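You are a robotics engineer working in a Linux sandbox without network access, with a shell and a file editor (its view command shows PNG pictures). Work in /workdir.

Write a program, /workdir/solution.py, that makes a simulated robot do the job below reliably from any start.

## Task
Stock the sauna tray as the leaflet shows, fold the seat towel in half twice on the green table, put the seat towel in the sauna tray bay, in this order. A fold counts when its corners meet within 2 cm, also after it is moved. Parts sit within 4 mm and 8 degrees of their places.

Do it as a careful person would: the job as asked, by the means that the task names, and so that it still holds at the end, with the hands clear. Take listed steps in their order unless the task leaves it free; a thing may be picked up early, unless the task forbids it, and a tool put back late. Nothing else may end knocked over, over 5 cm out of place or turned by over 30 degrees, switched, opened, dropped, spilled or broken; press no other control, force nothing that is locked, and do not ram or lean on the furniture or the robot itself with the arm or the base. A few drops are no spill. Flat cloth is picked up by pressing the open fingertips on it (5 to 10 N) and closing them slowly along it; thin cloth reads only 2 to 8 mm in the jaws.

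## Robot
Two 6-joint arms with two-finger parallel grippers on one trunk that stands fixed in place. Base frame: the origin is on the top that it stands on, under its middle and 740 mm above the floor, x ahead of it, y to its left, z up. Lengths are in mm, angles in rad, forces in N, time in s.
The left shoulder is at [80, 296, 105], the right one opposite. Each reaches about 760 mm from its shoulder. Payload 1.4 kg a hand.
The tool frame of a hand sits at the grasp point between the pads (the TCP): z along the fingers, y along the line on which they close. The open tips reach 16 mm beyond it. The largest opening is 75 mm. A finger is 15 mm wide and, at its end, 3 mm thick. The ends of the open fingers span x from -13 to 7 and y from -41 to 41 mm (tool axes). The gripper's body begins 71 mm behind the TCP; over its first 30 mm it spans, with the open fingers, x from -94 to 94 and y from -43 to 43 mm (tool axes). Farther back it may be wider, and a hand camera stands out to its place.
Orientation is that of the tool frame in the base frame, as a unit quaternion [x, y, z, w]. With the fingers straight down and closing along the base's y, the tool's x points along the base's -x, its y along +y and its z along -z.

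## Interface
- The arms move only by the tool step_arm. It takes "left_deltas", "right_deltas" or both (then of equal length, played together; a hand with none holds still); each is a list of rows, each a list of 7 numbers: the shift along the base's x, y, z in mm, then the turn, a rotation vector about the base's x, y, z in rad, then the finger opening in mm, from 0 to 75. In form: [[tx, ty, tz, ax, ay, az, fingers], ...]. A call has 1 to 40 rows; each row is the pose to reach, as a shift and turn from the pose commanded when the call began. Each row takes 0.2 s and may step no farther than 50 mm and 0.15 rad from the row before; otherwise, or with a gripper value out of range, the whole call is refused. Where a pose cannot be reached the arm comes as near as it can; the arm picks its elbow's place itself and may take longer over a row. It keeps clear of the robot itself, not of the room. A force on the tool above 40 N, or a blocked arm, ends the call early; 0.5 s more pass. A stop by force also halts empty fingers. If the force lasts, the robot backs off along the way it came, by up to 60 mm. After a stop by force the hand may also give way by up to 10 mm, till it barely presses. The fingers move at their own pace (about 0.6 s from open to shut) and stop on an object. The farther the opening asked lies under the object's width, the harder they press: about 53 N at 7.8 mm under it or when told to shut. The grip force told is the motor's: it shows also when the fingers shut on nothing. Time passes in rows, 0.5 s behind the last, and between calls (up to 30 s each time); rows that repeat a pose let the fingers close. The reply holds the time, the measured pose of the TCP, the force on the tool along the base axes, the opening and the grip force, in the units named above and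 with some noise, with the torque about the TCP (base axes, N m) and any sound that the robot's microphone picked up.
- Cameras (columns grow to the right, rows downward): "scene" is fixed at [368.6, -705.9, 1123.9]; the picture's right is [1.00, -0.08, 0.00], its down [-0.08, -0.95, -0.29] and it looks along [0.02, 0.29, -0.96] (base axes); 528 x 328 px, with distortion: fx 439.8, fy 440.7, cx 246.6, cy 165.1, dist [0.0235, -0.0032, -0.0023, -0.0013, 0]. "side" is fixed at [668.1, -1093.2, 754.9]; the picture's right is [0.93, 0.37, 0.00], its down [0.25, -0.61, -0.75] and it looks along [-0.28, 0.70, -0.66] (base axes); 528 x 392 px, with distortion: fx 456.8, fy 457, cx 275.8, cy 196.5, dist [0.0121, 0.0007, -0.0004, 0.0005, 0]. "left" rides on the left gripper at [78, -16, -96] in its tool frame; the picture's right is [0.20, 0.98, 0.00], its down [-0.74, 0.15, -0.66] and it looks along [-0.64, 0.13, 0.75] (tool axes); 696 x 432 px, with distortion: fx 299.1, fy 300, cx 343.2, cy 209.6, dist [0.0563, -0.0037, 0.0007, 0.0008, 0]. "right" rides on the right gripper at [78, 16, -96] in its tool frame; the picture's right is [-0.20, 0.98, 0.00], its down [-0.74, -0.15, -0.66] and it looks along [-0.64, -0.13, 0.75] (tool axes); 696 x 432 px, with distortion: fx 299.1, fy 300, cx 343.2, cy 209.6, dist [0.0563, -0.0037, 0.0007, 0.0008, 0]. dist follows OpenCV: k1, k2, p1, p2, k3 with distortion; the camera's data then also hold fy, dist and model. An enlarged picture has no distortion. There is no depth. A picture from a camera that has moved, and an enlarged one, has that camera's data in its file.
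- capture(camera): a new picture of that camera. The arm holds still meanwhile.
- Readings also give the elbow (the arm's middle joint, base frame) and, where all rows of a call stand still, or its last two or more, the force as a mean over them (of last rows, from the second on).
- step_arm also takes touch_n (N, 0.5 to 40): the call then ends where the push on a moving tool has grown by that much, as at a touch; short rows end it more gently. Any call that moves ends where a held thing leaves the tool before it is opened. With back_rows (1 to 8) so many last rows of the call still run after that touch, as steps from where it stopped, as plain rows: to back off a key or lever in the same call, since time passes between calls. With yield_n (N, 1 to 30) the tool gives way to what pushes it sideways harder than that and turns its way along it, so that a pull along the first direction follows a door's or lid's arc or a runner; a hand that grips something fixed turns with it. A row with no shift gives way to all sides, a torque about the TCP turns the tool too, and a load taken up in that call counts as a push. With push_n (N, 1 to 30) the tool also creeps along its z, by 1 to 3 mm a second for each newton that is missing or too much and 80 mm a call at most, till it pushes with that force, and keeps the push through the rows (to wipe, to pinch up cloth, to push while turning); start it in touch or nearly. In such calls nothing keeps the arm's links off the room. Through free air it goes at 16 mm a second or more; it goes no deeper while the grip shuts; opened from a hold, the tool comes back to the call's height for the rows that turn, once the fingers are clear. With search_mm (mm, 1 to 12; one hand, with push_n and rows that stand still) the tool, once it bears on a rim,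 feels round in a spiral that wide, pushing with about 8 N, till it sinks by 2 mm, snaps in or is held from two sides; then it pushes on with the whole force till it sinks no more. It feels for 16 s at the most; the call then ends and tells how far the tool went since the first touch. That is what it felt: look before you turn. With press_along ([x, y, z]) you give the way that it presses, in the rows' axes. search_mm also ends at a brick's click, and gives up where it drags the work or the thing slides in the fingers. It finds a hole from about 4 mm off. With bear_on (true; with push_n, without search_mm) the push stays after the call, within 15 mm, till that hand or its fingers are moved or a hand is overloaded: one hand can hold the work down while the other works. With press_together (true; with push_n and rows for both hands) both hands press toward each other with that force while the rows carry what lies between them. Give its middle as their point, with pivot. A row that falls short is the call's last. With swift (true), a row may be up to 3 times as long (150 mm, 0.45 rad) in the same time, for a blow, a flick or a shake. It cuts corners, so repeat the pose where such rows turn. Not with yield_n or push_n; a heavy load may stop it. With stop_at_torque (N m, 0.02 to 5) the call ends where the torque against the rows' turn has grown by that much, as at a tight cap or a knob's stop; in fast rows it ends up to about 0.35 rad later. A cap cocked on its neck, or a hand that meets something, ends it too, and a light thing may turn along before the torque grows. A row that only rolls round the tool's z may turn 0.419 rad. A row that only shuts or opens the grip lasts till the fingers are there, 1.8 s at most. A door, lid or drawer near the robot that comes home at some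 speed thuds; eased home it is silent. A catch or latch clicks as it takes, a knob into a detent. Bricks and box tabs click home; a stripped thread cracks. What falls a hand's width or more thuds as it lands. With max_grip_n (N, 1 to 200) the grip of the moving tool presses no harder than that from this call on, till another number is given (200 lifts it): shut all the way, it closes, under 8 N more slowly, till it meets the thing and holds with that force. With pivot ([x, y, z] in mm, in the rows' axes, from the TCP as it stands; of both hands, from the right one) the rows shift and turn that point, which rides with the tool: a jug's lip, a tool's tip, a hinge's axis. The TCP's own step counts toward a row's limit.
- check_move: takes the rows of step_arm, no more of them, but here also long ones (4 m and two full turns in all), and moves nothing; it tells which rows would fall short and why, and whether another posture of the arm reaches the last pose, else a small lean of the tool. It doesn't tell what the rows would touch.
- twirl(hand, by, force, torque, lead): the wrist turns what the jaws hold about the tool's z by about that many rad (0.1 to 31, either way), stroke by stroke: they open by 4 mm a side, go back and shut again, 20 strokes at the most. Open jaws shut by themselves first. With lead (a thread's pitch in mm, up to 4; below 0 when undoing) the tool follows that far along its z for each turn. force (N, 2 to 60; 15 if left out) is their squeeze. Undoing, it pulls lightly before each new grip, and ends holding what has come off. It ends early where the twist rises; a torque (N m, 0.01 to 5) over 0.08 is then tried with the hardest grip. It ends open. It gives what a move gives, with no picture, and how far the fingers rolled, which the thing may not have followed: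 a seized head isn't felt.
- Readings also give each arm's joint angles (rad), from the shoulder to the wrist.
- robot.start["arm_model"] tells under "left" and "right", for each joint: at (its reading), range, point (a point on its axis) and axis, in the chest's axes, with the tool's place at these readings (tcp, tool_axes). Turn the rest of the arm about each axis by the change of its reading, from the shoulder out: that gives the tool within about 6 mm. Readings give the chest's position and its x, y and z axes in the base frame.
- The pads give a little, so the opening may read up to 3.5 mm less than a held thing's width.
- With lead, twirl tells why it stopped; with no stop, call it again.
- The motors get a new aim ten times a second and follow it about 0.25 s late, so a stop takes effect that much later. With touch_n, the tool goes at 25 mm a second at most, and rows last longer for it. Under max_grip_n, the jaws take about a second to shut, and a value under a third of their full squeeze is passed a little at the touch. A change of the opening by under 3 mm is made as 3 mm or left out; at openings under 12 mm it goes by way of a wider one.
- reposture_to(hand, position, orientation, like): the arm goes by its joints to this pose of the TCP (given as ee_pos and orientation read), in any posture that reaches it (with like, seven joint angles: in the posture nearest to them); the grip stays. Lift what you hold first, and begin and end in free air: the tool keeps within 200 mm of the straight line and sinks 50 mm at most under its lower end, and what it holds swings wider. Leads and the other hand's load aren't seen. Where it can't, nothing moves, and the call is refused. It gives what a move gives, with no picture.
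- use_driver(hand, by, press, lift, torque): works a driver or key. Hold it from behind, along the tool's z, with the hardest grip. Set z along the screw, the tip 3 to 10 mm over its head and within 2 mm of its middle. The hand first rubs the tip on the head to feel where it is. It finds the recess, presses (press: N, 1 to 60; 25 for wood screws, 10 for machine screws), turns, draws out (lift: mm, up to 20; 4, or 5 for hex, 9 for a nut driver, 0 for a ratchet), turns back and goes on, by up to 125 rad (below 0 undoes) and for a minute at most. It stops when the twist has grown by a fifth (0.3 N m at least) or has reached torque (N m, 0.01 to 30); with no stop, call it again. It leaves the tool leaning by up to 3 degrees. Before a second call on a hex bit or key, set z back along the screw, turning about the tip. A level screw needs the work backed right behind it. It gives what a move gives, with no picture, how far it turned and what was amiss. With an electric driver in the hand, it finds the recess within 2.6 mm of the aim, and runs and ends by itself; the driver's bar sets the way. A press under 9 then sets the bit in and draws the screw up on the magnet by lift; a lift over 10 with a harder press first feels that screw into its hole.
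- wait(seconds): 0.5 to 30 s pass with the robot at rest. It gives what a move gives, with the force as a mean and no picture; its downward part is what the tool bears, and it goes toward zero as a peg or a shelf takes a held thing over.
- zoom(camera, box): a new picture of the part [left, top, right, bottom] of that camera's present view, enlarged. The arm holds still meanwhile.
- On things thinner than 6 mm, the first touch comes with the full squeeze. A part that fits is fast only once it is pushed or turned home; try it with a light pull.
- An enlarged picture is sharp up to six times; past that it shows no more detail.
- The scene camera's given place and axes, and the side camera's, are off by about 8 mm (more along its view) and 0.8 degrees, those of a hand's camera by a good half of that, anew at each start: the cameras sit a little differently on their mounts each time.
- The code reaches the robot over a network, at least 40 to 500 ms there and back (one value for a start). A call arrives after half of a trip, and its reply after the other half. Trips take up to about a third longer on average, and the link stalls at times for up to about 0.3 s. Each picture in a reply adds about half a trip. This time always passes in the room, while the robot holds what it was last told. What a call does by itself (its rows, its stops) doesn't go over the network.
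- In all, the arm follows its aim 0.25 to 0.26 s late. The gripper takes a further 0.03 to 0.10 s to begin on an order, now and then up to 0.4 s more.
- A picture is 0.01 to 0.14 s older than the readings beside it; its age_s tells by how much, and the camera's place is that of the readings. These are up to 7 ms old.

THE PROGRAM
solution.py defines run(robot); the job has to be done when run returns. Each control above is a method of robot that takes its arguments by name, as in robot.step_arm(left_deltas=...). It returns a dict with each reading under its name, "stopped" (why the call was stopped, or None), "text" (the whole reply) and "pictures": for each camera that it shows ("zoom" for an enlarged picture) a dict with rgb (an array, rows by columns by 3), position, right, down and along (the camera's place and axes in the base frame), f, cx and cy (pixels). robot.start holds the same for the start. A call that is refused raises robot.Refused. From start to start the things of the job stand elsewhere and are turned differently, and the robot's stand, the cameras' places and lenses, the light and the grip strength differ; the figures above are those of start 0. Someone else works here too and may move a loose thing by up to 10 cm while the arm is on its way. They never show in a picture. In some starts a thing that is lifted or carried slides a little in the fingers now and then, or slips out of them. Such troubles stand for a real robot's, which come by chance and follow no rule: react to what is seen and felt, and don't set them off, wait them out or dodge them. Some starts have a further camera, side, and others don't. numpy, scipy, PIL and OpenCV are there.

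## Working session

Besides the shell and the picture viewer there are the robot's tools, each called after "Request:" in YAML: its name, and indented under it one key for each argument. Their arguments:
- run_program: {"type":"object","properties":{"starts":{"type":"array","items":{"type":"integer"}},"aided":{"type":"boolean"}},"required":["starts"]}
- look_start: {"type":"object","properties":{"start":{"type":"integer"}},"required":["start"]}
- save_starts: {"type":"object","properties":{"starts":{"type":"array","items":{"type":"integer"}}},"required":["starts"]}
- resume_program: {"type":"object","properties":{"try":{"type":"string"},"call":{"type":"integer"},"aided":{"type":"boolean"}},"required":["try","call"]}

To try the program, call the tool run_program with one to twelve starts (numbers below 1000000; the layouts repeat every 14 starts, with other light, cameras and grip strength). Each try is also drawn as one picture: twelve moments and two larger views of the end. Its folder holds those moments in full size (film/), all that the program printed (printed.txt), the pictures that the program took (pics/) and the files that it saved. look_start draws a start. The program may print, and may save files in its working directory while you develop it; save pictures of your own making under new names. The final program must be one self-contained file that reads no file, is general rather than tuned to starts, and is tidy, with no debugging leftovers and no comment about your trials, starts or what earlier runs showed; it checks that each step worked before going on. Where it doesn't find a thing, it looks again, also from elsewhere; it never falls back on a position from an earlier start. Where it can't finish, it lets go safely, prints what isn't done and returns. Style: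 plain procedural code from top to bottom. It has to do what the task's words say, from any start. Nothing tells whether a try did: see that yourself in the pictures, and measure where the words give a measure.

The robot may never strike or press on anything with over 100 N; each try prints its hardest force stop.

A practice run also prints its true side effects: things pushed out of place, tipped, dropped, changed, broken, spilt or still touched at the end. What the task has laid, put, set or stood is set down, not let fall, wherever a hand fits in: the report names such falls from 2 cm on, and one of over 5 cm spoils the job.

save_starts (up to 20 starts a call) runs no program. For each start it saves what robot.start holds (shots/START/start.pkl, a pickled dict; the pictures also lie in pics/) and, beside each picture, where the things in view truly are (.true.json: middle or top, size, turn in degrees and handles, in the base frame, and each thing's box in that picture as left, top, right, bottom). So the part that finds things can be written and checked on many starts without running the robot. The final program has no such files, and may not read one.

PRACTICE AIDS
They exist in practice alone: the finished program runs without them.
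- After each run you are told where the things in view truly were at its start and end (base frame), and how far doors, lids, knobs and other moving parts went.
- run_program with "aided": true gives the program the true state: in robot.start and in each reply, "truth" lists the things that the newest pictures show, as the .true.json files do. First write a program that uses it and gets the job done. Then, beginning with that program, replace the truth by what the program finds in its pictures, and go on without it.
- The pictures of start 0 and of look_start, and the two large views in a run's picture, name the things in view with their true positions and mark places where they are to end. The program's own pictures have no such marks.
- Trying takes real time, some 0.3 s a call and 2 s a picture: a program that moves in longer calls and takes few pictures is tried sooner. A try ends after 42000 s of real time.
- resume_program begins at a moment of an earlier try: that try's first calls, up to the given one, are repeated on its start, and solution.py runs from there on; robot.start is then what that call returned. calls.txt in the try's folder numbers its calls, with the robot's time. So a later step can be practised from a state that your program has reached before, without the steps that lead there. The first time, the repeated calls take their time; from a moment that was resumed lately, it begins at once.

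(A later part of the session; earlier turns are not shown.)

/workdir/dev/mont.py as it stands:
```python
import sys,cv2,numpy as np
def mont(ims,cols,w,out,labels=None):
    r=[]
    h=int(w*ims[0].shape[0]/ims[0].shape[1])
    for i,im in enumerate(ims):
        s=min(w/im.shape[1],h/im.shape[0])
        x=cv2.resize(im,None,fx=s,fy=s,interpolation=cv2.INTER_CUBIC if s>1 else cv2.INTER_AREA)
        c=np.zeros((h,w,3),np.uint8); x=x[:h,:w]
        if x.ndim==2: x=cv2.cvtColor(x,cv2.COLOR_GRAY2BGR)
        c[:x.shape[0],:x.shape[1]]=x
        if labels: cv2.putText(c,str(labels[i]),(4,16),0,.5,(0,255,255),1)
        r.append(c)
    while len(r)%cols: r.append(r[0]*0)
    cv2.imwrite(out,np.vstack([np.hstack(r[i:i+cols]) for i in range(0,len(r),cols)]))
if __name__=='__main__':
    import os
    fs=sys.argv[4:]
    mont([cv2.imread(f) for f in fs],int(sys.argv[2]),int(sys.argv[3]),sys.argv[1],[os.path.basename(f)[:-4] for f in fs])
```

```bash
cd /workdir && cat dev/src/80_stocking.py dev/explib.py dev/load.py dev/build.sh dev/ed.py
```

```text
# ---------------------------------------------------------------- stocking the tray

GRIP_FORCE = 55
POCKET_DEPTH = TRAY_SIZE[2] - TRAY_FLOOR


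def share_in_sight(view, thing, pose):
    return in_sight(view, project(view, apply(pose, thing.skin[:, :3]))).mean()


def sight(job, view, name):
    """A loose part's pose in a view, or None if it is not where it was. In deep shade its outline has to do."""
    part, pose = PARTS[name], job.poses[name]
    view = hide_parts(job, view, pose)
    doubt = resting_doubt(part, pose, 4, 0.1) + doubt_about(pose, view.pose, 1, 0.003)
    outlined, _, share = fit_edges(view, part, pose, pose, doubt, 7)
    by_outline = SimpleNamespace(pose=outlined, share=share, colour=colour_scores(view, part, outlined[None])[0])
    found = max(by_outline, locate(view, part, pose, doubt), key=merit)
    return found.pose if found.share > 0.62 or (merit(found) > 0.7 and found.colour > 0.15) else None


def park(job, hand):
    travel(job, hand, PARKED[hand])


def face(job, hand, point, near, far):
    """Take a hand's camera to a nearby view of the point, as much from above as can be."""
    outward = (point - arm_foot(hand)) * [1, 1, 0]
    postures = viewpoints(job, hand, point + unit(outward) * max(220 - norm(outward), 0), near, far)
    slant = true_links(job, hand, postures)[3][:, 2, 2]
    effort = abs(postures - joints_now(job, hand)).sum(1) + abs(postures[:, 4:] - [np.pi / 2, 0]).sum(1) + 3 * slant
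    effort += job.rng.uniform(0, 0.6, len(effort))
    travel(job, hand, postures[effort.argmin()])


def forget(job, name):
    job.hints.append(middle_of(PARTS[name], job.poses.pop(name)))


def check_parts(job, camera):
    """Forget the places of loose parts that should be in the camera's view and are not."""
    view = look(job, camera)
    for name, pose in list(job.poses.items()):
        close = norm(pose[:3, 3] - view.pose[:3, 3]) < 1.8 * view.pose[2, 3]
        if name not in job.stocked and close and share_in_sight(hide_parts(job, view, pose), PARTS[name], pose) > 0.7:
            found = sight(job, view if camera in SIDE else look(job, camera, around(PARTS[name], pose, 30)), name)
            if found is None:
                forget(job, name)
            elif camera in SIDE:
                job.poses[name] = found


def search(job, name):
    """Check tray and parts with the scene camera, and look for what is missing, also from the hand."""
    park(job, "right")
    tray = find_tray(job)
    if norm(around(TRAY, tray, 0) - around(TRAY, job.tray, 0), axis=1).max() > 12:
        move_tray(job, tray)
    check_parts(job, "scene")
    if len(job.poses) < len(PARTS):
        find_parts(job, "scene")
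    tour = ((0, 280), (-0.4, 500), (-0.7, 300), (0.7, 300), (0.2, 480), (1.6, 300), (-0.9, 450), (0.9, 480))
    points = 2 * job.hints[-4:] + [arm_foot("right") * [1, 1, 0] + reach * turn(2, bearing)[:3, 0] for bearing, reach in tour]
    job.hints = []
    for point in points:
        if len(job.poses) < len(PARTS):
            face(job, "right", point, 260, 360)
            find_parts(job, "right")
    if name not in job.poses:
        check_pocket(job, name)
    if name not in job.poses:
        raise Trouble(f"the {name} is not to be seen")


def look_over(job, name):
    """Check the loose parts from above the named one, and look anew for those that are not in their places."""
    if len(job.poses) < len(PARTS):
        search(job, name)
    for _ in range(3):
        face(job, "right", middle_of(PARTS[name], job.poses[name]), 230, 300)
        known = len(job.poses)
        check_parts(job, "right")
        if len(job.poses) < known:
            find_parts(job, "right")
        if len(job.poses) >= known and name in job.poses:
            return
        search(job, name)


def load_pose(job):
    return tool_now(job, "right") @ job.load.held


def tool_for(job, pose):
    """The tool's pose that gives the held part this pose."""
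    return pose @ inv(job.load.held)


def slid(job):
    """How much lower the held part is thought to hang than when it was taken."""
    return max((tool_now(job, "right") @ (job.load.taken - job.load.held))[2, 3], 0)


def see_load(job):
    """Note how far the held part has slid down in the fingers, if it clearly has."""
    part, tool, pose = PARTS[job.load.name], tool_now(job, "right"), load_pose(job)
    view = hide_parts(job, look(job, "right"), pose)
    view.scale = view.lens[0, 0] / 130
    downward = [-tool[2, :3], job.load.down] if -tool[2, :3] @ job.load.down < 0.95 else [-tool[2, :3]]
    slides, scores = [length * down * [1, 0, 1] for down in downward for length in range(0, 57, 4)], []
    for slide in slides:
        pose = tool @ shift(*slide) @ job.load.held
        pose, _, share = fit_edges(view, part, pose, pose, doubt_about(pose, tool, 1, 0.005), 3)
        score = share + colour_scores(view, part, pose[None])[0] + edge_scores(view, outline(view, part, pose), pose[None], 1)[0]
        scores.append(score - 0.2 * (norm(slide) > 5) - 0.08 * (norm(slide) > 0))
    job.load.held, job.load.down = shift(*slides[np.argmax(scores)]) @ job.load.held, downward[0]


def lower(job, hand, *goals, step=3.5):
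    """Go gently through these poses till the hand meets something. Tells whether it did."""
    return play(job, paced({hand: straight(job, hand, *goals)}, step), touch_n=7) is not None


def lift(job, hand, height, step=12):
    follow(job, {hand: straight(job, hand, shift(0, 0, height) @ tool_now(job, hand))}, step)


def take(job, plan):
    """Grasp a part and lift it."""
    name, part, opening = plan.name, PARTS[plan.name], min(plan.width + PICK_PLAY, 75)
    job.poses[name] = plan.pick @ inv(plan.grasp)
    travel(job, "right", joints_for(job, "right", backed_off(plan.pick, 55)), opening)
    pose = sight(job, look(job, "right"), name)
    if pose is None or norm(around(part, pose, 0) - around(part, job.poses[name], 0), axis=1).max() > 14:
        forget(job, name)
        raise Trouble(f"the {name} is no longer where it was")
    follow(job, {"right": straight(job, "right", backed_off(pose @ plan.grasp, 40))}, 15)
    follow(job, {"right": straight(job, "right", pose @ plan.grasp)}, 10)
    settle(job, "right", pose @ plan.grasp, 1.5, 2)
    if norm((tool_now(job, "right") - pose @ plan.grasp)[:3, 3]) > 7:
        job.barred.append(joints_for(job, "right", plan.pick))
        let_go(job, opening)
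        raise Trouble(f"the hand did not get down to the {name}")
    set_fingers(job, "right", [0] * 3, max_grip_n=GRIP_FORCE)
    tool = tool_now(job, "right")
    held = shift(0, -middle_of(part, inv(tool) @ pose)[1], 0) @ inv(tool) @ pose
    job.load = SimpleNamespace(name=name, width=plan.width, held=held, taken=held, down=-tool[2, :3])
    if not holding(job):
        job.barred.append(joints_for(job, "right", plan.pick))
        let_go(job, opening)
        raise Trouble(f"the fingers missed the {name}")
    del job.poses[name]
    lift(job, "right", 38)
    see_load(job)


def let_go(job, opening):
    """Open the fingers and draw them back till they are clear, or as far as there is room."""
    job.load = None
    set_fingers(job, "right", [min(opening, 75)] * 2)
    lengths = np.arange(0, 121, 5)
    path = joints_for(job, "right", backed_off(tool_now(job, "right"), lengths))
    room = clearance(job, "right", path, gap(job, "right"), solids_but(job))
    usable = np.cumprod((joint_room(path) > -0.02) & ((lengths <= 55) | (room > 2)))
    gain = np.minimum(room, 18) + np.minimum(lengths, 55) - 0.03 * lengths
    follow(job, {"right": path[:max(2, np.where(usable, gain, -np.inf).argmax() + 1)]}, 12)


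def carry(job, goal):
    """Bring the held part over a pose, high enough to allow for its sliding down on the way, and look at it there."""
    part = PARTS[job.load.name]
    points = apply(job.load.held, np.vstack([part.skin[::7, :3], part.pieces[0][::19]]))
    height, lean = grid([58, 46, 34, 22, 14], [0, 0.15, 0.3]).T
    tool = tool_for(job, goal)
    outward = shift(*tool[:3, 3]) @ turn(2, heading(tool[:3, 3] - arm_foot("right")))
    postures = joints_for(job, "right", shift(0, 0, height) @ outward @ turn(1, -lean) @ inv(outward) @ tool)
    room = clearance(job, "right", postures, job.load.width, solids_but(job), np.c_[points, np.full(len(points), 2)])
    best = (np.minimum(room, 16) + 0.2 * height - 10 * lean).argmax()
    points = np.vstack([points, points - tool[2, :3] * np.clip(room[best] - 12, 0, 25)])
    travel(job, "right", postures[best], load=np.c_[points, np.full(len(points), 2)])
    see_load(job)


def set_down(job, rest):
    """Put the held part on the table."""
    carry(job, rest)
    lower(job, "right", *tool_for(job, shift(0, 0, [20, -15 - slid(job)]) @ rest), step=4)
    job.poses[job.load.name] = flattened(job, job.load.name, load_pose(job))
    let_go(job, job.load.width + PICK_PLAY)


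def move_tray(job, tray):
    job.tray, change = level(tray), level(tray) @ inv(job.tray)
    job.poses.update({name: change @ job.poses[name] for name in job.stocked})


def see_tray(job):
    """The tray's pose as the hand's camera sees it past the held part."""
    view = hide_parts(job, look(job, "right"))
    for piece in PARTS[job.load.name].pieces:
        hide(view, apply(load_pose(job), piece))
    doubt = doubt_about(job.tray, view.pose, 1.5, 0.005) + resting_doubt(TRAY, job.tray, 1.5, 0.008)
    tray, _, share = fit_edges(view, TRAY, job.tray, job.tray, doubt, 7)
    if share < 0.3 and in_sight(view, project(view, apply(tray, TRAY.edges[:, :3]))).sum() > 80:
        raise Trouble("the tray is no longer where it was")
    return tray


def tipped(part, side, stages):
    """Poses of a part over its seat as it leans towards a corner.

    A stage gives the share of the lean, how far the corner is inside the walls, and how far under the rim.
    """
    lean = np.cross([0, 0, 1], side * (0.2 if part.round else np.minimum(4.5 / part.size, 0.17)))
    corner = side * part.size / 2
    poses = [to_pose([*corner - inset * side + [0, 0, POCKET_DEPTH - sunk], *share * lean]) for share, inset, sunk in stages]
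    return poses @ shift(*-corner)


def roomiest_sides(job, seated):
    """The corners towards which the held part can lean over its pocket, those with the most room first."""
    part = PARTS[job.load.name]
    sides = rings([(1, 0)], 8) if part.round else grid([-1, 1], [-1, 1], [0])
    tools = tool_for(job, seated @ [tipped(part, side, [(1, 4, -6), (1, -4, 4)]) for side in sides])
    top = apply(job.load.held, part.pieces[0][part.pieces[0][:, 2] > 40])
    room = clearance(job, "right", joints_for(job, "right", tools), job.load.width, solids_but(job), np.c_[top, 0 * top[:, 0]]).min(1)
    return sides[np.argsort(-room)][:(room > min(room.max() - 1, 6)).sum()]


def tip_in(job, seat, side):
    """Dip the held part into its pocket by a corner, draw it against the walls, right it and lower it.

    Gives how deep it went in, or 0 if it strayed from the pocket.
    """
    part, seated, doubtful = PARTS[job.load.name], job.tray @ seat, slid(job)
    high, low, dipped = tipped(part, side, [(1, 4.5, -11), (1, 4.5, -5), (1, 4.5, 13 + doubtful)])
    if not lower(job, "right", tool_for(job, seated @ high), step=5):
        seated = see_tray(job) @ seat
        lower(job, "right", *tool_for(job, seated @ [low, dipped]), step=3)
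    beyond = POCKET_DEPTH - apply(inv(seated) @ load_pose(job), side[None] * part.size / 2)[0, 2] - 3.5
    felt = beyond if beyond < 4 else min(beyond, doubtful)
    job.load.held = inv(tool_now(job, "right")) @ shift(0, 0, felt) @ load_pose(job)
    stages = [(1, 1, 3), (1, -3, 3), (1, -6, 3.5), *np.linspace((0.8, -6, 4), (0, -6, 6), 6), (0, -4, 7), (0, -2, 7), (0, -1, 7)]
    poses = tool_for(job, shift(0, 0, felt - beyond) @ seated @ tipped(part, side, stages))
    play(job, {"right": reachable(job, "right", poses)}, touch_n=22)
    for drop, step in ((7, 2), (32, 3.5), (14, 3.5)):
        lower(job, "right", shift(0, 0, -drop) @ tool_now(job, "right"), step=step)
        *aside, height = (inv(seated) @ load_pose(job))[:3, 3]
        if norm(aside) > 9 or not 4 < height < POCKET_DEPTH - 5:
            break
    return (POCKET_DEPTH - height) * (norm(aside) < 9)


def seat_merits(job, view, name):
    """How well the view shows the part standing in its pocket, and standing on the rim."""
    part, pose, merits = PARTS[name], pocket_pose(job, name), []
    view = hide_parts(job, view, pose)
    view.floor, view.scale = TRAY_SIZE[2] + 2, view.lens[0, 0] / norm((pose - view.pose)[:3, 3])
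    for height in (0, POCKET_DEPTH):
        raised = shift(0, 0, height) @ pose
        raised, _, share = fit_edges(view, part, raised, raised, doubt_about(raised, raised, (2.5, 2.5, 1.5), 0.02), 6)
        merits.append(share + colour_scores(view, part, raised[None])[0] + edge_scores(view, outline(view, part, raised), raised[None], 1)[0])
    return merits


def check_pocket(job, name):
    """Look at a part's pocket, from up to three places, and note whether the part stands in it."""
    pose, merits = pocket_pose(job, name), []
    job.poses[name] = pose
    for reach in (200, 260, 320):
        face(job, "right", middle_of(PARTS[name], pose), reach, reach + 60)
        merits.append(seat_merits(job, look(job, "right", around(PARTS[name], pose, 45)), name))
        seated, raised = np.mean(merits, 0)
        if seated > max(1.0, raised + 0.15) or seated < 0.4:
            break
    job.stocked = [other for other in job.stocked if other != name]
    if seated > max(0.8, raised):
        job.stocked.append(name)
    else:
        del job.poses[name]


def insert(job, rest):
    """Stand the held part in its pocket."""
    name, seat = job.load.name, inv(job.tray) @ rest
    carry(job, shift(0, 0, POCKET_DEPTH) @ rest)
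    for attempt in range(4):
        sides = roomiest_sides(job, job.tray @ seat)
        if tip_in(job, seat, sides[attempt % len(sides)]) > POCKET_DEPTH - 8:
            job.poses[name] = pocket_pose(job, name)
            let_go(job, job.load.width + RELEASE_PLAY)
            return check_pocket(job, name)
        lift(job, "right", max(TRAY_SIZE[2] - load_pose(job)[2, 3], 0) + 14, 8)
    raise Trouble(f"the {name} does not go into its pocket")


def note_slip(job):
    """A bottle that slips may stay caught by its cap; anything else has fallen where the hand is."""
    part = PARTS[job.load.name]
    if part.round and 15 < gap(job, "right") < job.load.width:
        job.load.held = job.load.held @ shift(0, 0, inv(job.load.held)[2, 3] - part.size[2] - 3)
        job.load.width, job.load.taken = gap(job, "right") + 1, job.load.held @ shift(0, 0, 8)
    else:
        job.hints.append(middle_of(part, load_pose(job)) * [1, 1, 0])
        job.load = None
        set_fingers(job, "right", [gap(job, "right") + 8])


def recover(job, name):
    """After trouble, get the hand clear, put down what it holds, and look at everything again."""
    over_pocket = job.load and norm((load_pose(job) - pocket_pose(job, job.load.name))[:2, 3]) < 60
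    if job.load and not holding(job):
        note_slip(job)
    for height in (40, 20):
        raised = joints_for(job, "right", shift(0, 0, height) @ tool_now(job, "right"))
        if tool_now(job, "right")[2, 3] < 140 and joint_room(raised) > 0:
            play(job, paced({"right": np.array([joints_now(job, "right"), raised])}, 10))
    if job.load:
        plan = plan_move(job, job.load.name, [part_solid(job.load.name, pocket_pose(job, job.load.name))], job.load.held)
        if not np.isfinite(plan.score):
            raise Trouble(f"there is no place to put down the {job.load.name}")
        set_down(job, plan.rest)
    elif over_pocket:
        check_pocket(job, name)
    search(job, name)


def stock(job, name):
    """Get a part into its pocket, by way of other moves if need be."""
    troubles, troubled = [], False
    for _ in range(18):
        try:
            if troubled:
                recover(job, name)
            if name not in job.stocked:
                look_over(job, name)
            if name not in job.stocked:
                plan, troubled = plan_step(job, name), False
                take(job, plan)
                (insert if plan.pocket else set_down)(job, plan.rest)
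        except Trouble as trouble:
            troubles.append(str(trouble))
            if troubles.count(str(trouble)) > 3:
                raise
            print(f"Trying again: {trouble}.")
            troubled = True
        if name in job.stocked:
            return
    raise Trouble(f"the {name} could not be stocked")
import pickle,time,cv2
CMD={};CAMS={}
def project(c,X):
    P=(np.asarray(X,float)-c['position'])@np.array([c['right'],c['down'],c['along']]).T
    return P[...,:2]/P[...,2:]*[c['f'],c.get('fy',c['f'])]+[c['cx'],c['cy']]
def path(hand,T,vp=35,line=False,n=2):
    q0,q1=ik(hand,CMD[hand]),ik(hand,T)
    assert margin(q1)>0,(hand,q1)
    C=CMD[hand]
    while True:
        s=np.linspace(0,1,n+1)[:,None]
        if line:
            P=np.tile(np.eye(4),(n+1,1,1)); P[:,:3,3]=C[:3,3]+s*(T-C)[:3,3]
            P[:,:3,:3]=Rot.from_rotvec(s*Rot.from_matrix(T[:3,:3]@C[:3,:3].T).as_rotvec()).as_matrix()@C[:3,:3]
        else: P=fk(hand,q0+s*(q1-q0))
        dp=np.linalg.norm(np.diff(P[:,:3,3],axis=0),axis=1).max()
        da=Rot.from_matrix(P[1:,:3,:3]@P[:-1,:3,:3].transpose(0,2,1)).magnitude().max()
        if dp<vp and da<.12: return P[1:]
        n+=1
GRIP={'left':75,'right':75}
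def go(robot,goals,grip=None,vp=35,line=False,n=2,**kw):
    n=max(len(path(h,T,vp,line,n)) for h,T in goals.items())
    Ps={h:path(h,T,vp*1.2,line,n) for h,T in goals.items()}
    g0=dict(GRIP)
    for k in range(0,n,40):
        a={}
        for h in goals:
            C=CMD[h]; g1=g0[h] if grip is None else grip
            a[h+'_deltas']=[list(p[:3,3]-C[:3,3])+list(Rot.from_matrix(p[:3,:3]@C[:3,:3].T).as_rotvec())+[g0[h]+(g1-g0[h])*(k+i+1)/n] for i,p in enumerate(Ps[h][k:k+40])]
        t=time.time()
        r=robot.step_arm(**a,**kw)
        for h in goals:
            CMD[h]=Ps[h][k:k+40][-1]; GRIP[h]=a[h+'_deltas'][-1][6]
            print(h,'rows',n,'wall %.1f'%(time.time()-t),r['t'],r['stopped'],r[h+'_ee_pos'],'err',(read(r,h)-CMD[h])[:3,3].round(1),r[h+'_force'],r[h+'_finger_gap'],r[h+'_grasp_force'])
            if r['stopped'] or 'push_n' in kw: CMD[h]=read(r,h)
        if r['stopped']: break
    return r
def zoom_at(robot,cam,X,times):
    if cam not in CAMS: CAMS[cam]=robot.capture(camera=cam)['pictures'][cam]
    c=CAMS[cam]; u=project(c,X); h,w=c['rgb'].shape[:2]
    a=np.array([w,h])/times/2; u=np.clip(u,a,[w,h]-a)
    return robot.zoom(camera=cam,box=[float(v) for v in (*(u-a),*(u+a))])
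def truth(r): return {t['name']:t for t in r['truth']}
def begin(robot):
    for h in SIDE: CMD[h]=read(robot.start,h); GRIP[h]=75 if robot.start[h+'_finger_gap']>70 else 0
def show(robot,cams=('scene',),at=(300,-40,0),times=1.5):
    for cam in cams: t=truth(zoom_at(robot,cam,at,times)).get('seat towel')
    if t: print('   TOWEL',np.array(t['own_corners']).astype(int).tolist(),t['lies_open'],t['top_z'])
    return t and np.array(t['own_corners'])
def aim(hand,p,roll=0,tilts=np.arange(0,1.6,.05),m=.1):
    yaw=np.arctan2(p[1]+300*SIDE[hand],p[0]-60)
    for t in tilts:
        T=tool(p,yaw,t,roll)
        if margin(ik(hand,T))>m: return T
    raise ValueError((hand,p))
def pinch(robot,h,T,gap=50,z=32):
    T=T.copy(); T[2,3]=90
    go(robot,{h:T},grip=gap)
    T[2,3]=z; go(robot,{h:T.copy()},line=True)
    go(robot,{h:CMD[h]},n=4,push_n=7)
    robot.capture(camera=h)
    go(robot,{h:CMD[h]},grip=0,n=8,push_n=7)
    robot.capture(camera=h)
import glob,pickle,sys,json,time
sys.path.insert(0,'/workdir/dev')
for _f in sorted(glob.glob('/workdir/dev/src/*.py')): exec(compile(open(_f).read(),_f,'exec'))
from mont import mont
np.set_printoptions(precision=2,suppress=True,linewidth=170)
NAMES={'pumice stone':'pumice stone','nail brush':'nail brush','soap':'tar soap bar','sand timer':'sauna sand timer','tar bottle':'tar shampoo bottle','birch bottle':'birch scent bottle','honey bottle':'sauna honey bottle','lotion bottle':'lotion bottle'}
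TRUE_TRAY=shift(502,-502,0)@turn(2,-np.pi/4)
def true_pose(t):
    return shift(*t['centre'])@turn(2,np.radians(t['yaw']))@turn(0,-np.radians(t['tilt']))@shift(0,0,-t['size'][2]/2)
def bgr(v): return np.clip(v.rgb[:,:,::-1],0,255).astype(np.uint8).copy()
def dots(im,u,c=(0,0,255),r=1):
    for p in np.reshape(u,(-1,2)):
        if abs(p).max()<5000: cv2.circle(im,(int(p[0]*16),int(p[1]*16)),r*12,c,-1,cv2.LINE_AA,4)
def pic(r): return list(r['pictures'].values())[0]
DATA=sorted(glob.glob('/workdir/runs/009_*/log.pkl'))
def truth_job(s):
    S=pickle.load(open(f'/workdir/shots/{s}/start.pkl','rb'));tr={}
    for f in glob.glob(f'/workdir/shots/{s}/**/*.true.json',recursive=True):
        d=json.load(open(f));tr.update({t['name']:t for t in (d if isinstance(d,list) else d['things'])})
    job=SimpleNamespace(reading=S,arms={},poses={},fixtures={},tray=TRUE_TRAY,rng=np.random.default_rng(0),truth=tr)
    for h in SIDE: job.arms[h]=SimpleNamespace(errors=np.zeros(15),mount=inv(links(h,joints_now(job,h))[3])@make_view(S['pictures'][h]).pose,opening=75.)
    job.fixtures.update(trunk=solid(np.eye(4),(110,110,110),55),mast=solid(np.eye(4),(60,60,2000),30))
    job.fixtures['wall']=solid(shift(332,332,-100)@turn(2,-np.pi/4)@shift(0,200,0),(4000,400,2000))
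    lf=tr.get('leaflet',{'centre':[730,-230],'yaw':-45});job.leaflet=shift(*lf['centre'][:2],0)@turn(2,np.radians(lf['yaw']))@shift(0,-96.5,0)@turn(0,LEAFLET_LEAN)
    job.fixtures['leaflet']=solid(job.leaflet@shift(0,40,-30),LEAFLET.size+[0,80,30])
    job.stocked=[];job.barred=[];job.hints=[];job.load=None;job.towel=solid(shift(*tr['seat towel']['centre'][:2],0),(190,190,55),95)
    job.table=apply(shift(375,-191,0)@turn(2,-np.pi/4),np.array([[-640,-340,0],[640,-340,0],[640,340,0],[-640,340,0.]]))[:,:2]
    for n in PARTS:
        if NAMES[n] in tr: job.poses[n]=true_pose(tr[NAMES[n]])
    return job
class Replay:
    """Gives the recorded replies of a try in order."""
    class Refused(Exception): pass
    def __init__(s,folder,at=0):
        s.folder='/workdir/runs/'+folder; s.rec=pickle.load(open(s.folder+'/rec.pkl','rb')); s.start=s.rec['start']; s.i=at
        s.files={int(f.split('/')[-1].split('_')[0]):f for f in glob.glob(s.folder+'/pics/*.png')}
        mine=[i+1 for i,c in enumerate(s.rec['calls']) if c[2]['pictures']]
        s.file=dict(zip(mine,[s.files[k] for k in sorted(s.files) if k>0][-len(mine):]))
        s.looks={e[1]:e for e in s.rec['events'] if e[0]=='look'}
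    def reply(s,n):
        r=dict(s.rec['calls'][n-1][2]); r['pictures']={c:dict(p,rgb=cv2.imread(s.file[n])[:,:,::-1]) for c,p in r['pictures'].items()}
        return r
    def __getattr__(s,name):
        def call(**kw):
            s.i+=1
            if s.i>len(s.rec['calls']) or s.rec['calls'][s.i-1][0]!=name: raise EOFError((s.i,name))
            return s.reply(s.i)
        return call
    def view(s,n):
        v=make_view(pic(s.reply(n))); e=s.looks[n]; v.pose=e[3]; v.scale=e[4]; v.call=n; v.camera=e[2]
        v.hidden=np.unpackbits(e[5])[:v.hidden.size].reshape(v.hidden.shape); return v
    def truth(s,n): return {t['name']:t for t in s.rec['calls'][n-1][2].get('truth') or []}
    def job(s,n):
        """The job as last saved at or before call n, with the readings of call n."""
        key=[k for k in s.rec['states'] if k[0]<=n][-1]
        job=SimpleNamespace(**pickle.loads(s.rec['states'][key])); job.robot=s; s.i=n
        job.reading=([s.start]+[c[2] for c in s.rec['calls'][:n] if 'left_ee_pos' in c[2]])[-1]
        job.cameras={c:make_view(pic(s.reply(i+1))) for i,c in enumerate(('scene','left','right'))}
        return job
    def overlay(s,n):
        v=s.view(n); im=bgr(v)
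        for e in s.rec['events']:
            if e[0]=='locate' and e[1]==n:
                th={'tray':TRAY,'leaflet':LEAFLET,**PARTS}[e[2]]
                dots(im,project(v,apply(e[3],outline(v,th,e[3])[::3,:3])),(255,255,0))
                dots(im,project(v,apply(e[5].pose,outline(v,th,e[5].pose)[:,:3])),(0,0,255))
            if e[0]=='tray' and e[1]==n: dots(im,project(v,apply(e[2],TRAY.edges[:,:3])),(0,255,0))
        cv2.drawContours(im,cv2.findContours(v.hidden,cv2.RETR_LIST,cv2.CHAIN_APPROX_NONE)[0],-1,(255,0,255),1)
        return im
def draw_solids(im,v,job):
    for t in solids_but(job):
        P=project(v,apply(inv(t.inverse),grid([-1,1],[-1,1],[-1,1])*np.minimum(t.half,[900,900,3000])))
        if t.half[2]>500: P=project(v,apply(inv(t.inverse),grid([-1,1],[-1,1],[0,1])*[min(t.half[0],600),t.half[1],100]-[0,0,inv(t.inverse)[2,3]]))
        cv2.polylines(im,[cv2.convexHull(np.int32(np.clip(P,-3000,3000)))],True,(0,255,255),1)
    cv2.polylines(im,[np.int32(project(v,np.c_[job.table,np.zeros(len(job.table))]))],True,(255,128,0),1)
    return im
#!/bin/sh
# build.sh [extra files]: sources + hooks -> solution.py
cd /workdir; cat dev/src/*.py "$@" dev/hooks.py > solution.py; python -c "import ast;ast.parse(open('solution.py').read())"
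def edit(p,*pairs):
    p='/workdir/dev/src/'+p if '/' not in p else p; s=open(p).read()
    for a,b in pairs:
        assert a in s,(p,a)
        s=s.replace(a,b)
    open(p,'w').write(s)
def swap(p,start,end,new):
    p='/workdir/dev/src/'+p; s=open(p).read()
    a=s.index(start); b=s.index(end,a+1) if end else len(s)
    open(p,'w').write(s[:a]+new+s[b:])
```

View /workdir/start0/pics/000_scene.png

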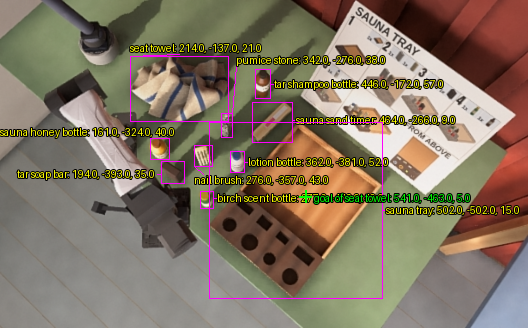

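```bash
cd /workdir && ls runs | head -30 | tr '\n' ' '; cat dev/exp1.py dev/exp2.py dev/exp3.py | head -100; for d in runs/00[0-8]*; do echo $d $(ls $d/pics | wc -l); done
```

```text
002_start3 003_start3 004_start3 005_start3 006_start3 007_start3 008_start3 009_start0 009_start12 009_start15 009_start22 009_start37 009_start4 010_start0 010_start1 010_start4 010_start8 011_start0 011_start1 011_start4 012_start0 012_start1 012_start4 013_start4 014_start4 015_start4 016_start0 016_start1 016_start4 017_start0 import pickle,time
LOG=[]
CMD={}
def go(robot,hand,T,grip=75,**kw):
    q0,q1=ik(hand,CMD[hand]),ik(hand,T)
    assert margin(q1)>0,q1
    n=2
    while True:
        P=fk(hand,q0+np.linspace(0,1,n+1)[:,None]*(q1-q0))
        dp=np.linalg.norm(np.diff(P[:,:3,3],axis=0),axis=1).max()
        da=Rot.from_matrix(P[1:,:3,:3]@P[:-1,:3,:3].transpose(0,2,1)).magnitude().max()
        if dp<35 and da<.12: break
        n+=1
    C=CMD[hand]
    rows=[list(p[:3,3]-C[:3,3])+list(Rot.from_matrix(p[:3,:3]@C[:3,:3].T).as_rotvec())+[grip] for p in P[1:]]
    t=time.time()
    r=robot.step_arm(**{hand+'_deltas':rows},**kw)
    CMD[hand]=T
    E=np.linalg.inv(T)@read(r,hand)
    print('rows',n,'wall %.1f'%(time.time()-t),r['t'],r['stopped'],'err',(read(r,hand)-T)[:3,3].round(1),np.degrees(joints(r,hand)-q1).round(2),r[hand+'_force'],list(r.get('pictures',{})))
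    return r
def run(robot):
    for h in SIDE: CMD[h]=read(robot.start,h)
    h='right'
    r=go(robot,h,tool((200,-560,230),-1.0,.5)); print(r['text'])
    rng=np.random.default_rng(0)
    n=0
    while n<24:
        c=np.array([424,-580,30])+rng.uniform(-40,40,3)*[1,1,0]
        T=tool((0,0,0),-.65+rng.uniform(-.6,.6),rng.uniform(.15,.9),rng.uniform(-.8,.8))
        cam=T@np.array([78,16,-96,0]); d=T@np.array([-.3,-.1,.95,0])
        T[:3,3]=c-d[:3]*rng.uniform(240,340)-cam[:3]
        if margin(ik(h,T))<.08 or T[2,3]<165: continue
        r=go(robot,h,T); n+=1
        t=time.time();p=robot.capture(camera=h)
        LOG.append(dict(r=r,p=p,cmd=T))
    print(time.time()-t,p.keys(),p['text'])
    for c in ('scene','side'): robot.capture(camera=c)
    pickle.dump(LOG,open('log.pkl','wb'))
def look_pose(h,rng,c,dist,yawc,zmin):
    while True:
        T=tool((0,0,0),yawc+rng.uniform(-.6,.6),rng.uniform(.3,1.1),rng.uniform(-1,1))
        cam=T@np.array([78,16*SIDE[h],-96,0]); d=T@np.array([-.33,-.1*SIDE[h],.94,0])
        T[:3,3]=c-d[:3]*rng.uniform(*dist)-cam[:3]
        q=ik(h,T); C=T[:3,3]+cam[:3]
        if margin(q)>.1 and min(T[2,3],C[2])>zmin and T[0,3]+T[1,3]<330 and q[1]>-.3: return T
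def run(robot):
    begin(robot); h='right'; tr=truth(robot.start); L={'start':robot.start}
    p=CMD[h][:3,3]; yaw=np.arctan2(p[1]+300,p[0]-60)
    go(robot,{h:tool(p+[0,0,150],yaw,.9)},line=True)
    go(robot,{h:fk(h,np.array([-2.3,-.2,1.4,1.0,1.57,0]))})
    L['scene']=robot.capture(camera='scene'); CAMS['scene']=L['scene']['pictures']['scene']
    L['tiles']=[robot.zoom(camera='scene',box=[x,y,x+264,y+164]) for x in (0,264) for y in (0,164)]
    L['tray']=zoom_at(robot,'scene',(502,-502,30),2.2)
    L['insert']=zoom_at(robot,'scene',(424,-580,30),3.2)
    L['towel']=zoom_at(robot,'scene',tr['seat towel']['centre'],3)
    for n,t in tr.items():
        if 'tilt' in t and 'tray' not in n and n!='leaflet': L[n]=zoom_at(robot,'scene',t['centre'],5)
    rng=np.random.default_rng(1); L['right']=[]; L['left']=[]
    go(robot,{h:tool((230,-540,300),-.95,1.0)})
    for i in range(12):
        T=look_pose(h,rng,np.array([450,-550,30]),(280,420),-.7,190)
        go(robot,{h:T}); r=go(robot,{h:T}); L[h].append((r,robot.capture(camera=h),T))
    go(robot,{h:fk(h,np.array([-2.3,-.2,1.4,1.0,1.57,0]))})
    h='left'; go(robot,{h:tool((300,100,300),-.7,.9)})
    for i in range(8):
        T=look_pose(h,rng,np.array([480,-520,30]),(550,750),-1.1,200)
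        go(robot,{h:T}); r=go(robot,{h:T}); L[h].append((r,robot.capture(camera=h),T,robot.zoom(camera=h,box=[232,20,464,164])))
    pickle.dump(L,open('log.pkl','wb'))
_print=print
def print(*a): pass
def run(robot):
    begin(robot); GRIP['left']=0
    L,R='left','right'
    go(robot,{L:aim(L,(250,200,330))},vp=20)
    c=show(robot)
    go(robot,{R:aim(R,(280,-300,250))})
    p=c[1]+(c[3]-c[1])/np.linalg.norm((c[3]-c[1])[:2])*25
    pinch(robot,R,aim(R,(p[0],p[1],90),0))
    go(robot,{R:aim(R,(260,-150,330))},vp=20)
    go(robot,{L:aim(L,(260,230,330))},vp=20)
    show(robot,('scene','side'))
    go(robot,{L:aim(L,(260,270,330))},vp=20)
    show(robot,('scene','side'))
    go(robot,{L:aim(L,(220,270,200)),R:aim(R,(220,-150,200))},vp=20)
    go(robot,{L:aim(L,(380,220,60)),R:aim(R,(420,-150,140))},vp=20)
    show(robot,('scene','side'))
runs/002_start3 22
runs/003_start3 60
runs/004_start3 70
runs/005_start3 18
runs/006_start3 2
runs/007_start3 24
runs/008_start3 42
```

```bash
cd /workdir && ls runs/005_start3/pics runs/007_start3/pics runs/008_start3/pics | grep png | tr '\n' ' '; cat dev/mont.py; python dev/mont.py tmp/m.png 4 400 $(ls runs/005_start3/pics/*.png runs/007_start3/pics/*.png | grep -v 000_ | head -16)
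```

```text
000_left.png 000_right.png 000_scene.png 000_side.png 006_left.png 009_left.png 011_left.png 014_zoom.png 015_zoom.png 017_zoom.png 019_scene.png 020_zoom.png 026_right.png 029_right.png 033_zoom.png 034_side.png 035_zoom.png 037_zoom.png 038_zoom.png 042_zoom.png 043_zoom.png 000_left.png 000_right.png 000_scene.png 000_side.png 005_scene.png 006_zoom.png 007_right.png 010_zoom.png 011_right.png 015_zoom.png 016_right.png 019_zoom.png 020_right.png 024_zoom.png 025_right.png 028_zoom.png 029_right.png 033_zoom.png 034_right.png 037_zoom.png 038_right.png import sys,cv2,numpy as np
def mont(ims,cols,w,out,labels=None):
    r=[]
    h=int(w*ims[0].shape[0]/ims[0].shape[1])
    for i,im in enumerate(ims):
        s=min(w/im.shape[1],h/im.shape[0])
        x=cv2.resize(im,None,fx=s,fy=s,interpolation=cv2.INTER_CUBIC if s>1 else cv2.INTER_AREA)
        c=np.zeros((h,w,3),np.uint8); x=x[:h,:w]
        if x.ndim==2: x=cv2.cvtColor(x,cv2.COLOR_GRAY2BGR)
        c[:x.shape[0],:x.shape[1]]=x
        if labels: cv2.putText(c,str(labels[i]),(4,16),0,.5,(0,255,255),1)
        r.append(c)
    while len(r)%cols: r.append(r[0]*0)
    cv2.imwrite(out,np.vstack([np.hstack(r[i:i+cols]) for i in range(0,len(r),cols)]))
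if __name__=='__main__':
    import os
    fs=sys.argv[4:]
    mont([cv2.imread(f) for f in fs],int(sys.argv[2]),int(sys.argv[3]),sys.argv[1],[os.path.basename(f)[:-4] for f in fs])
```

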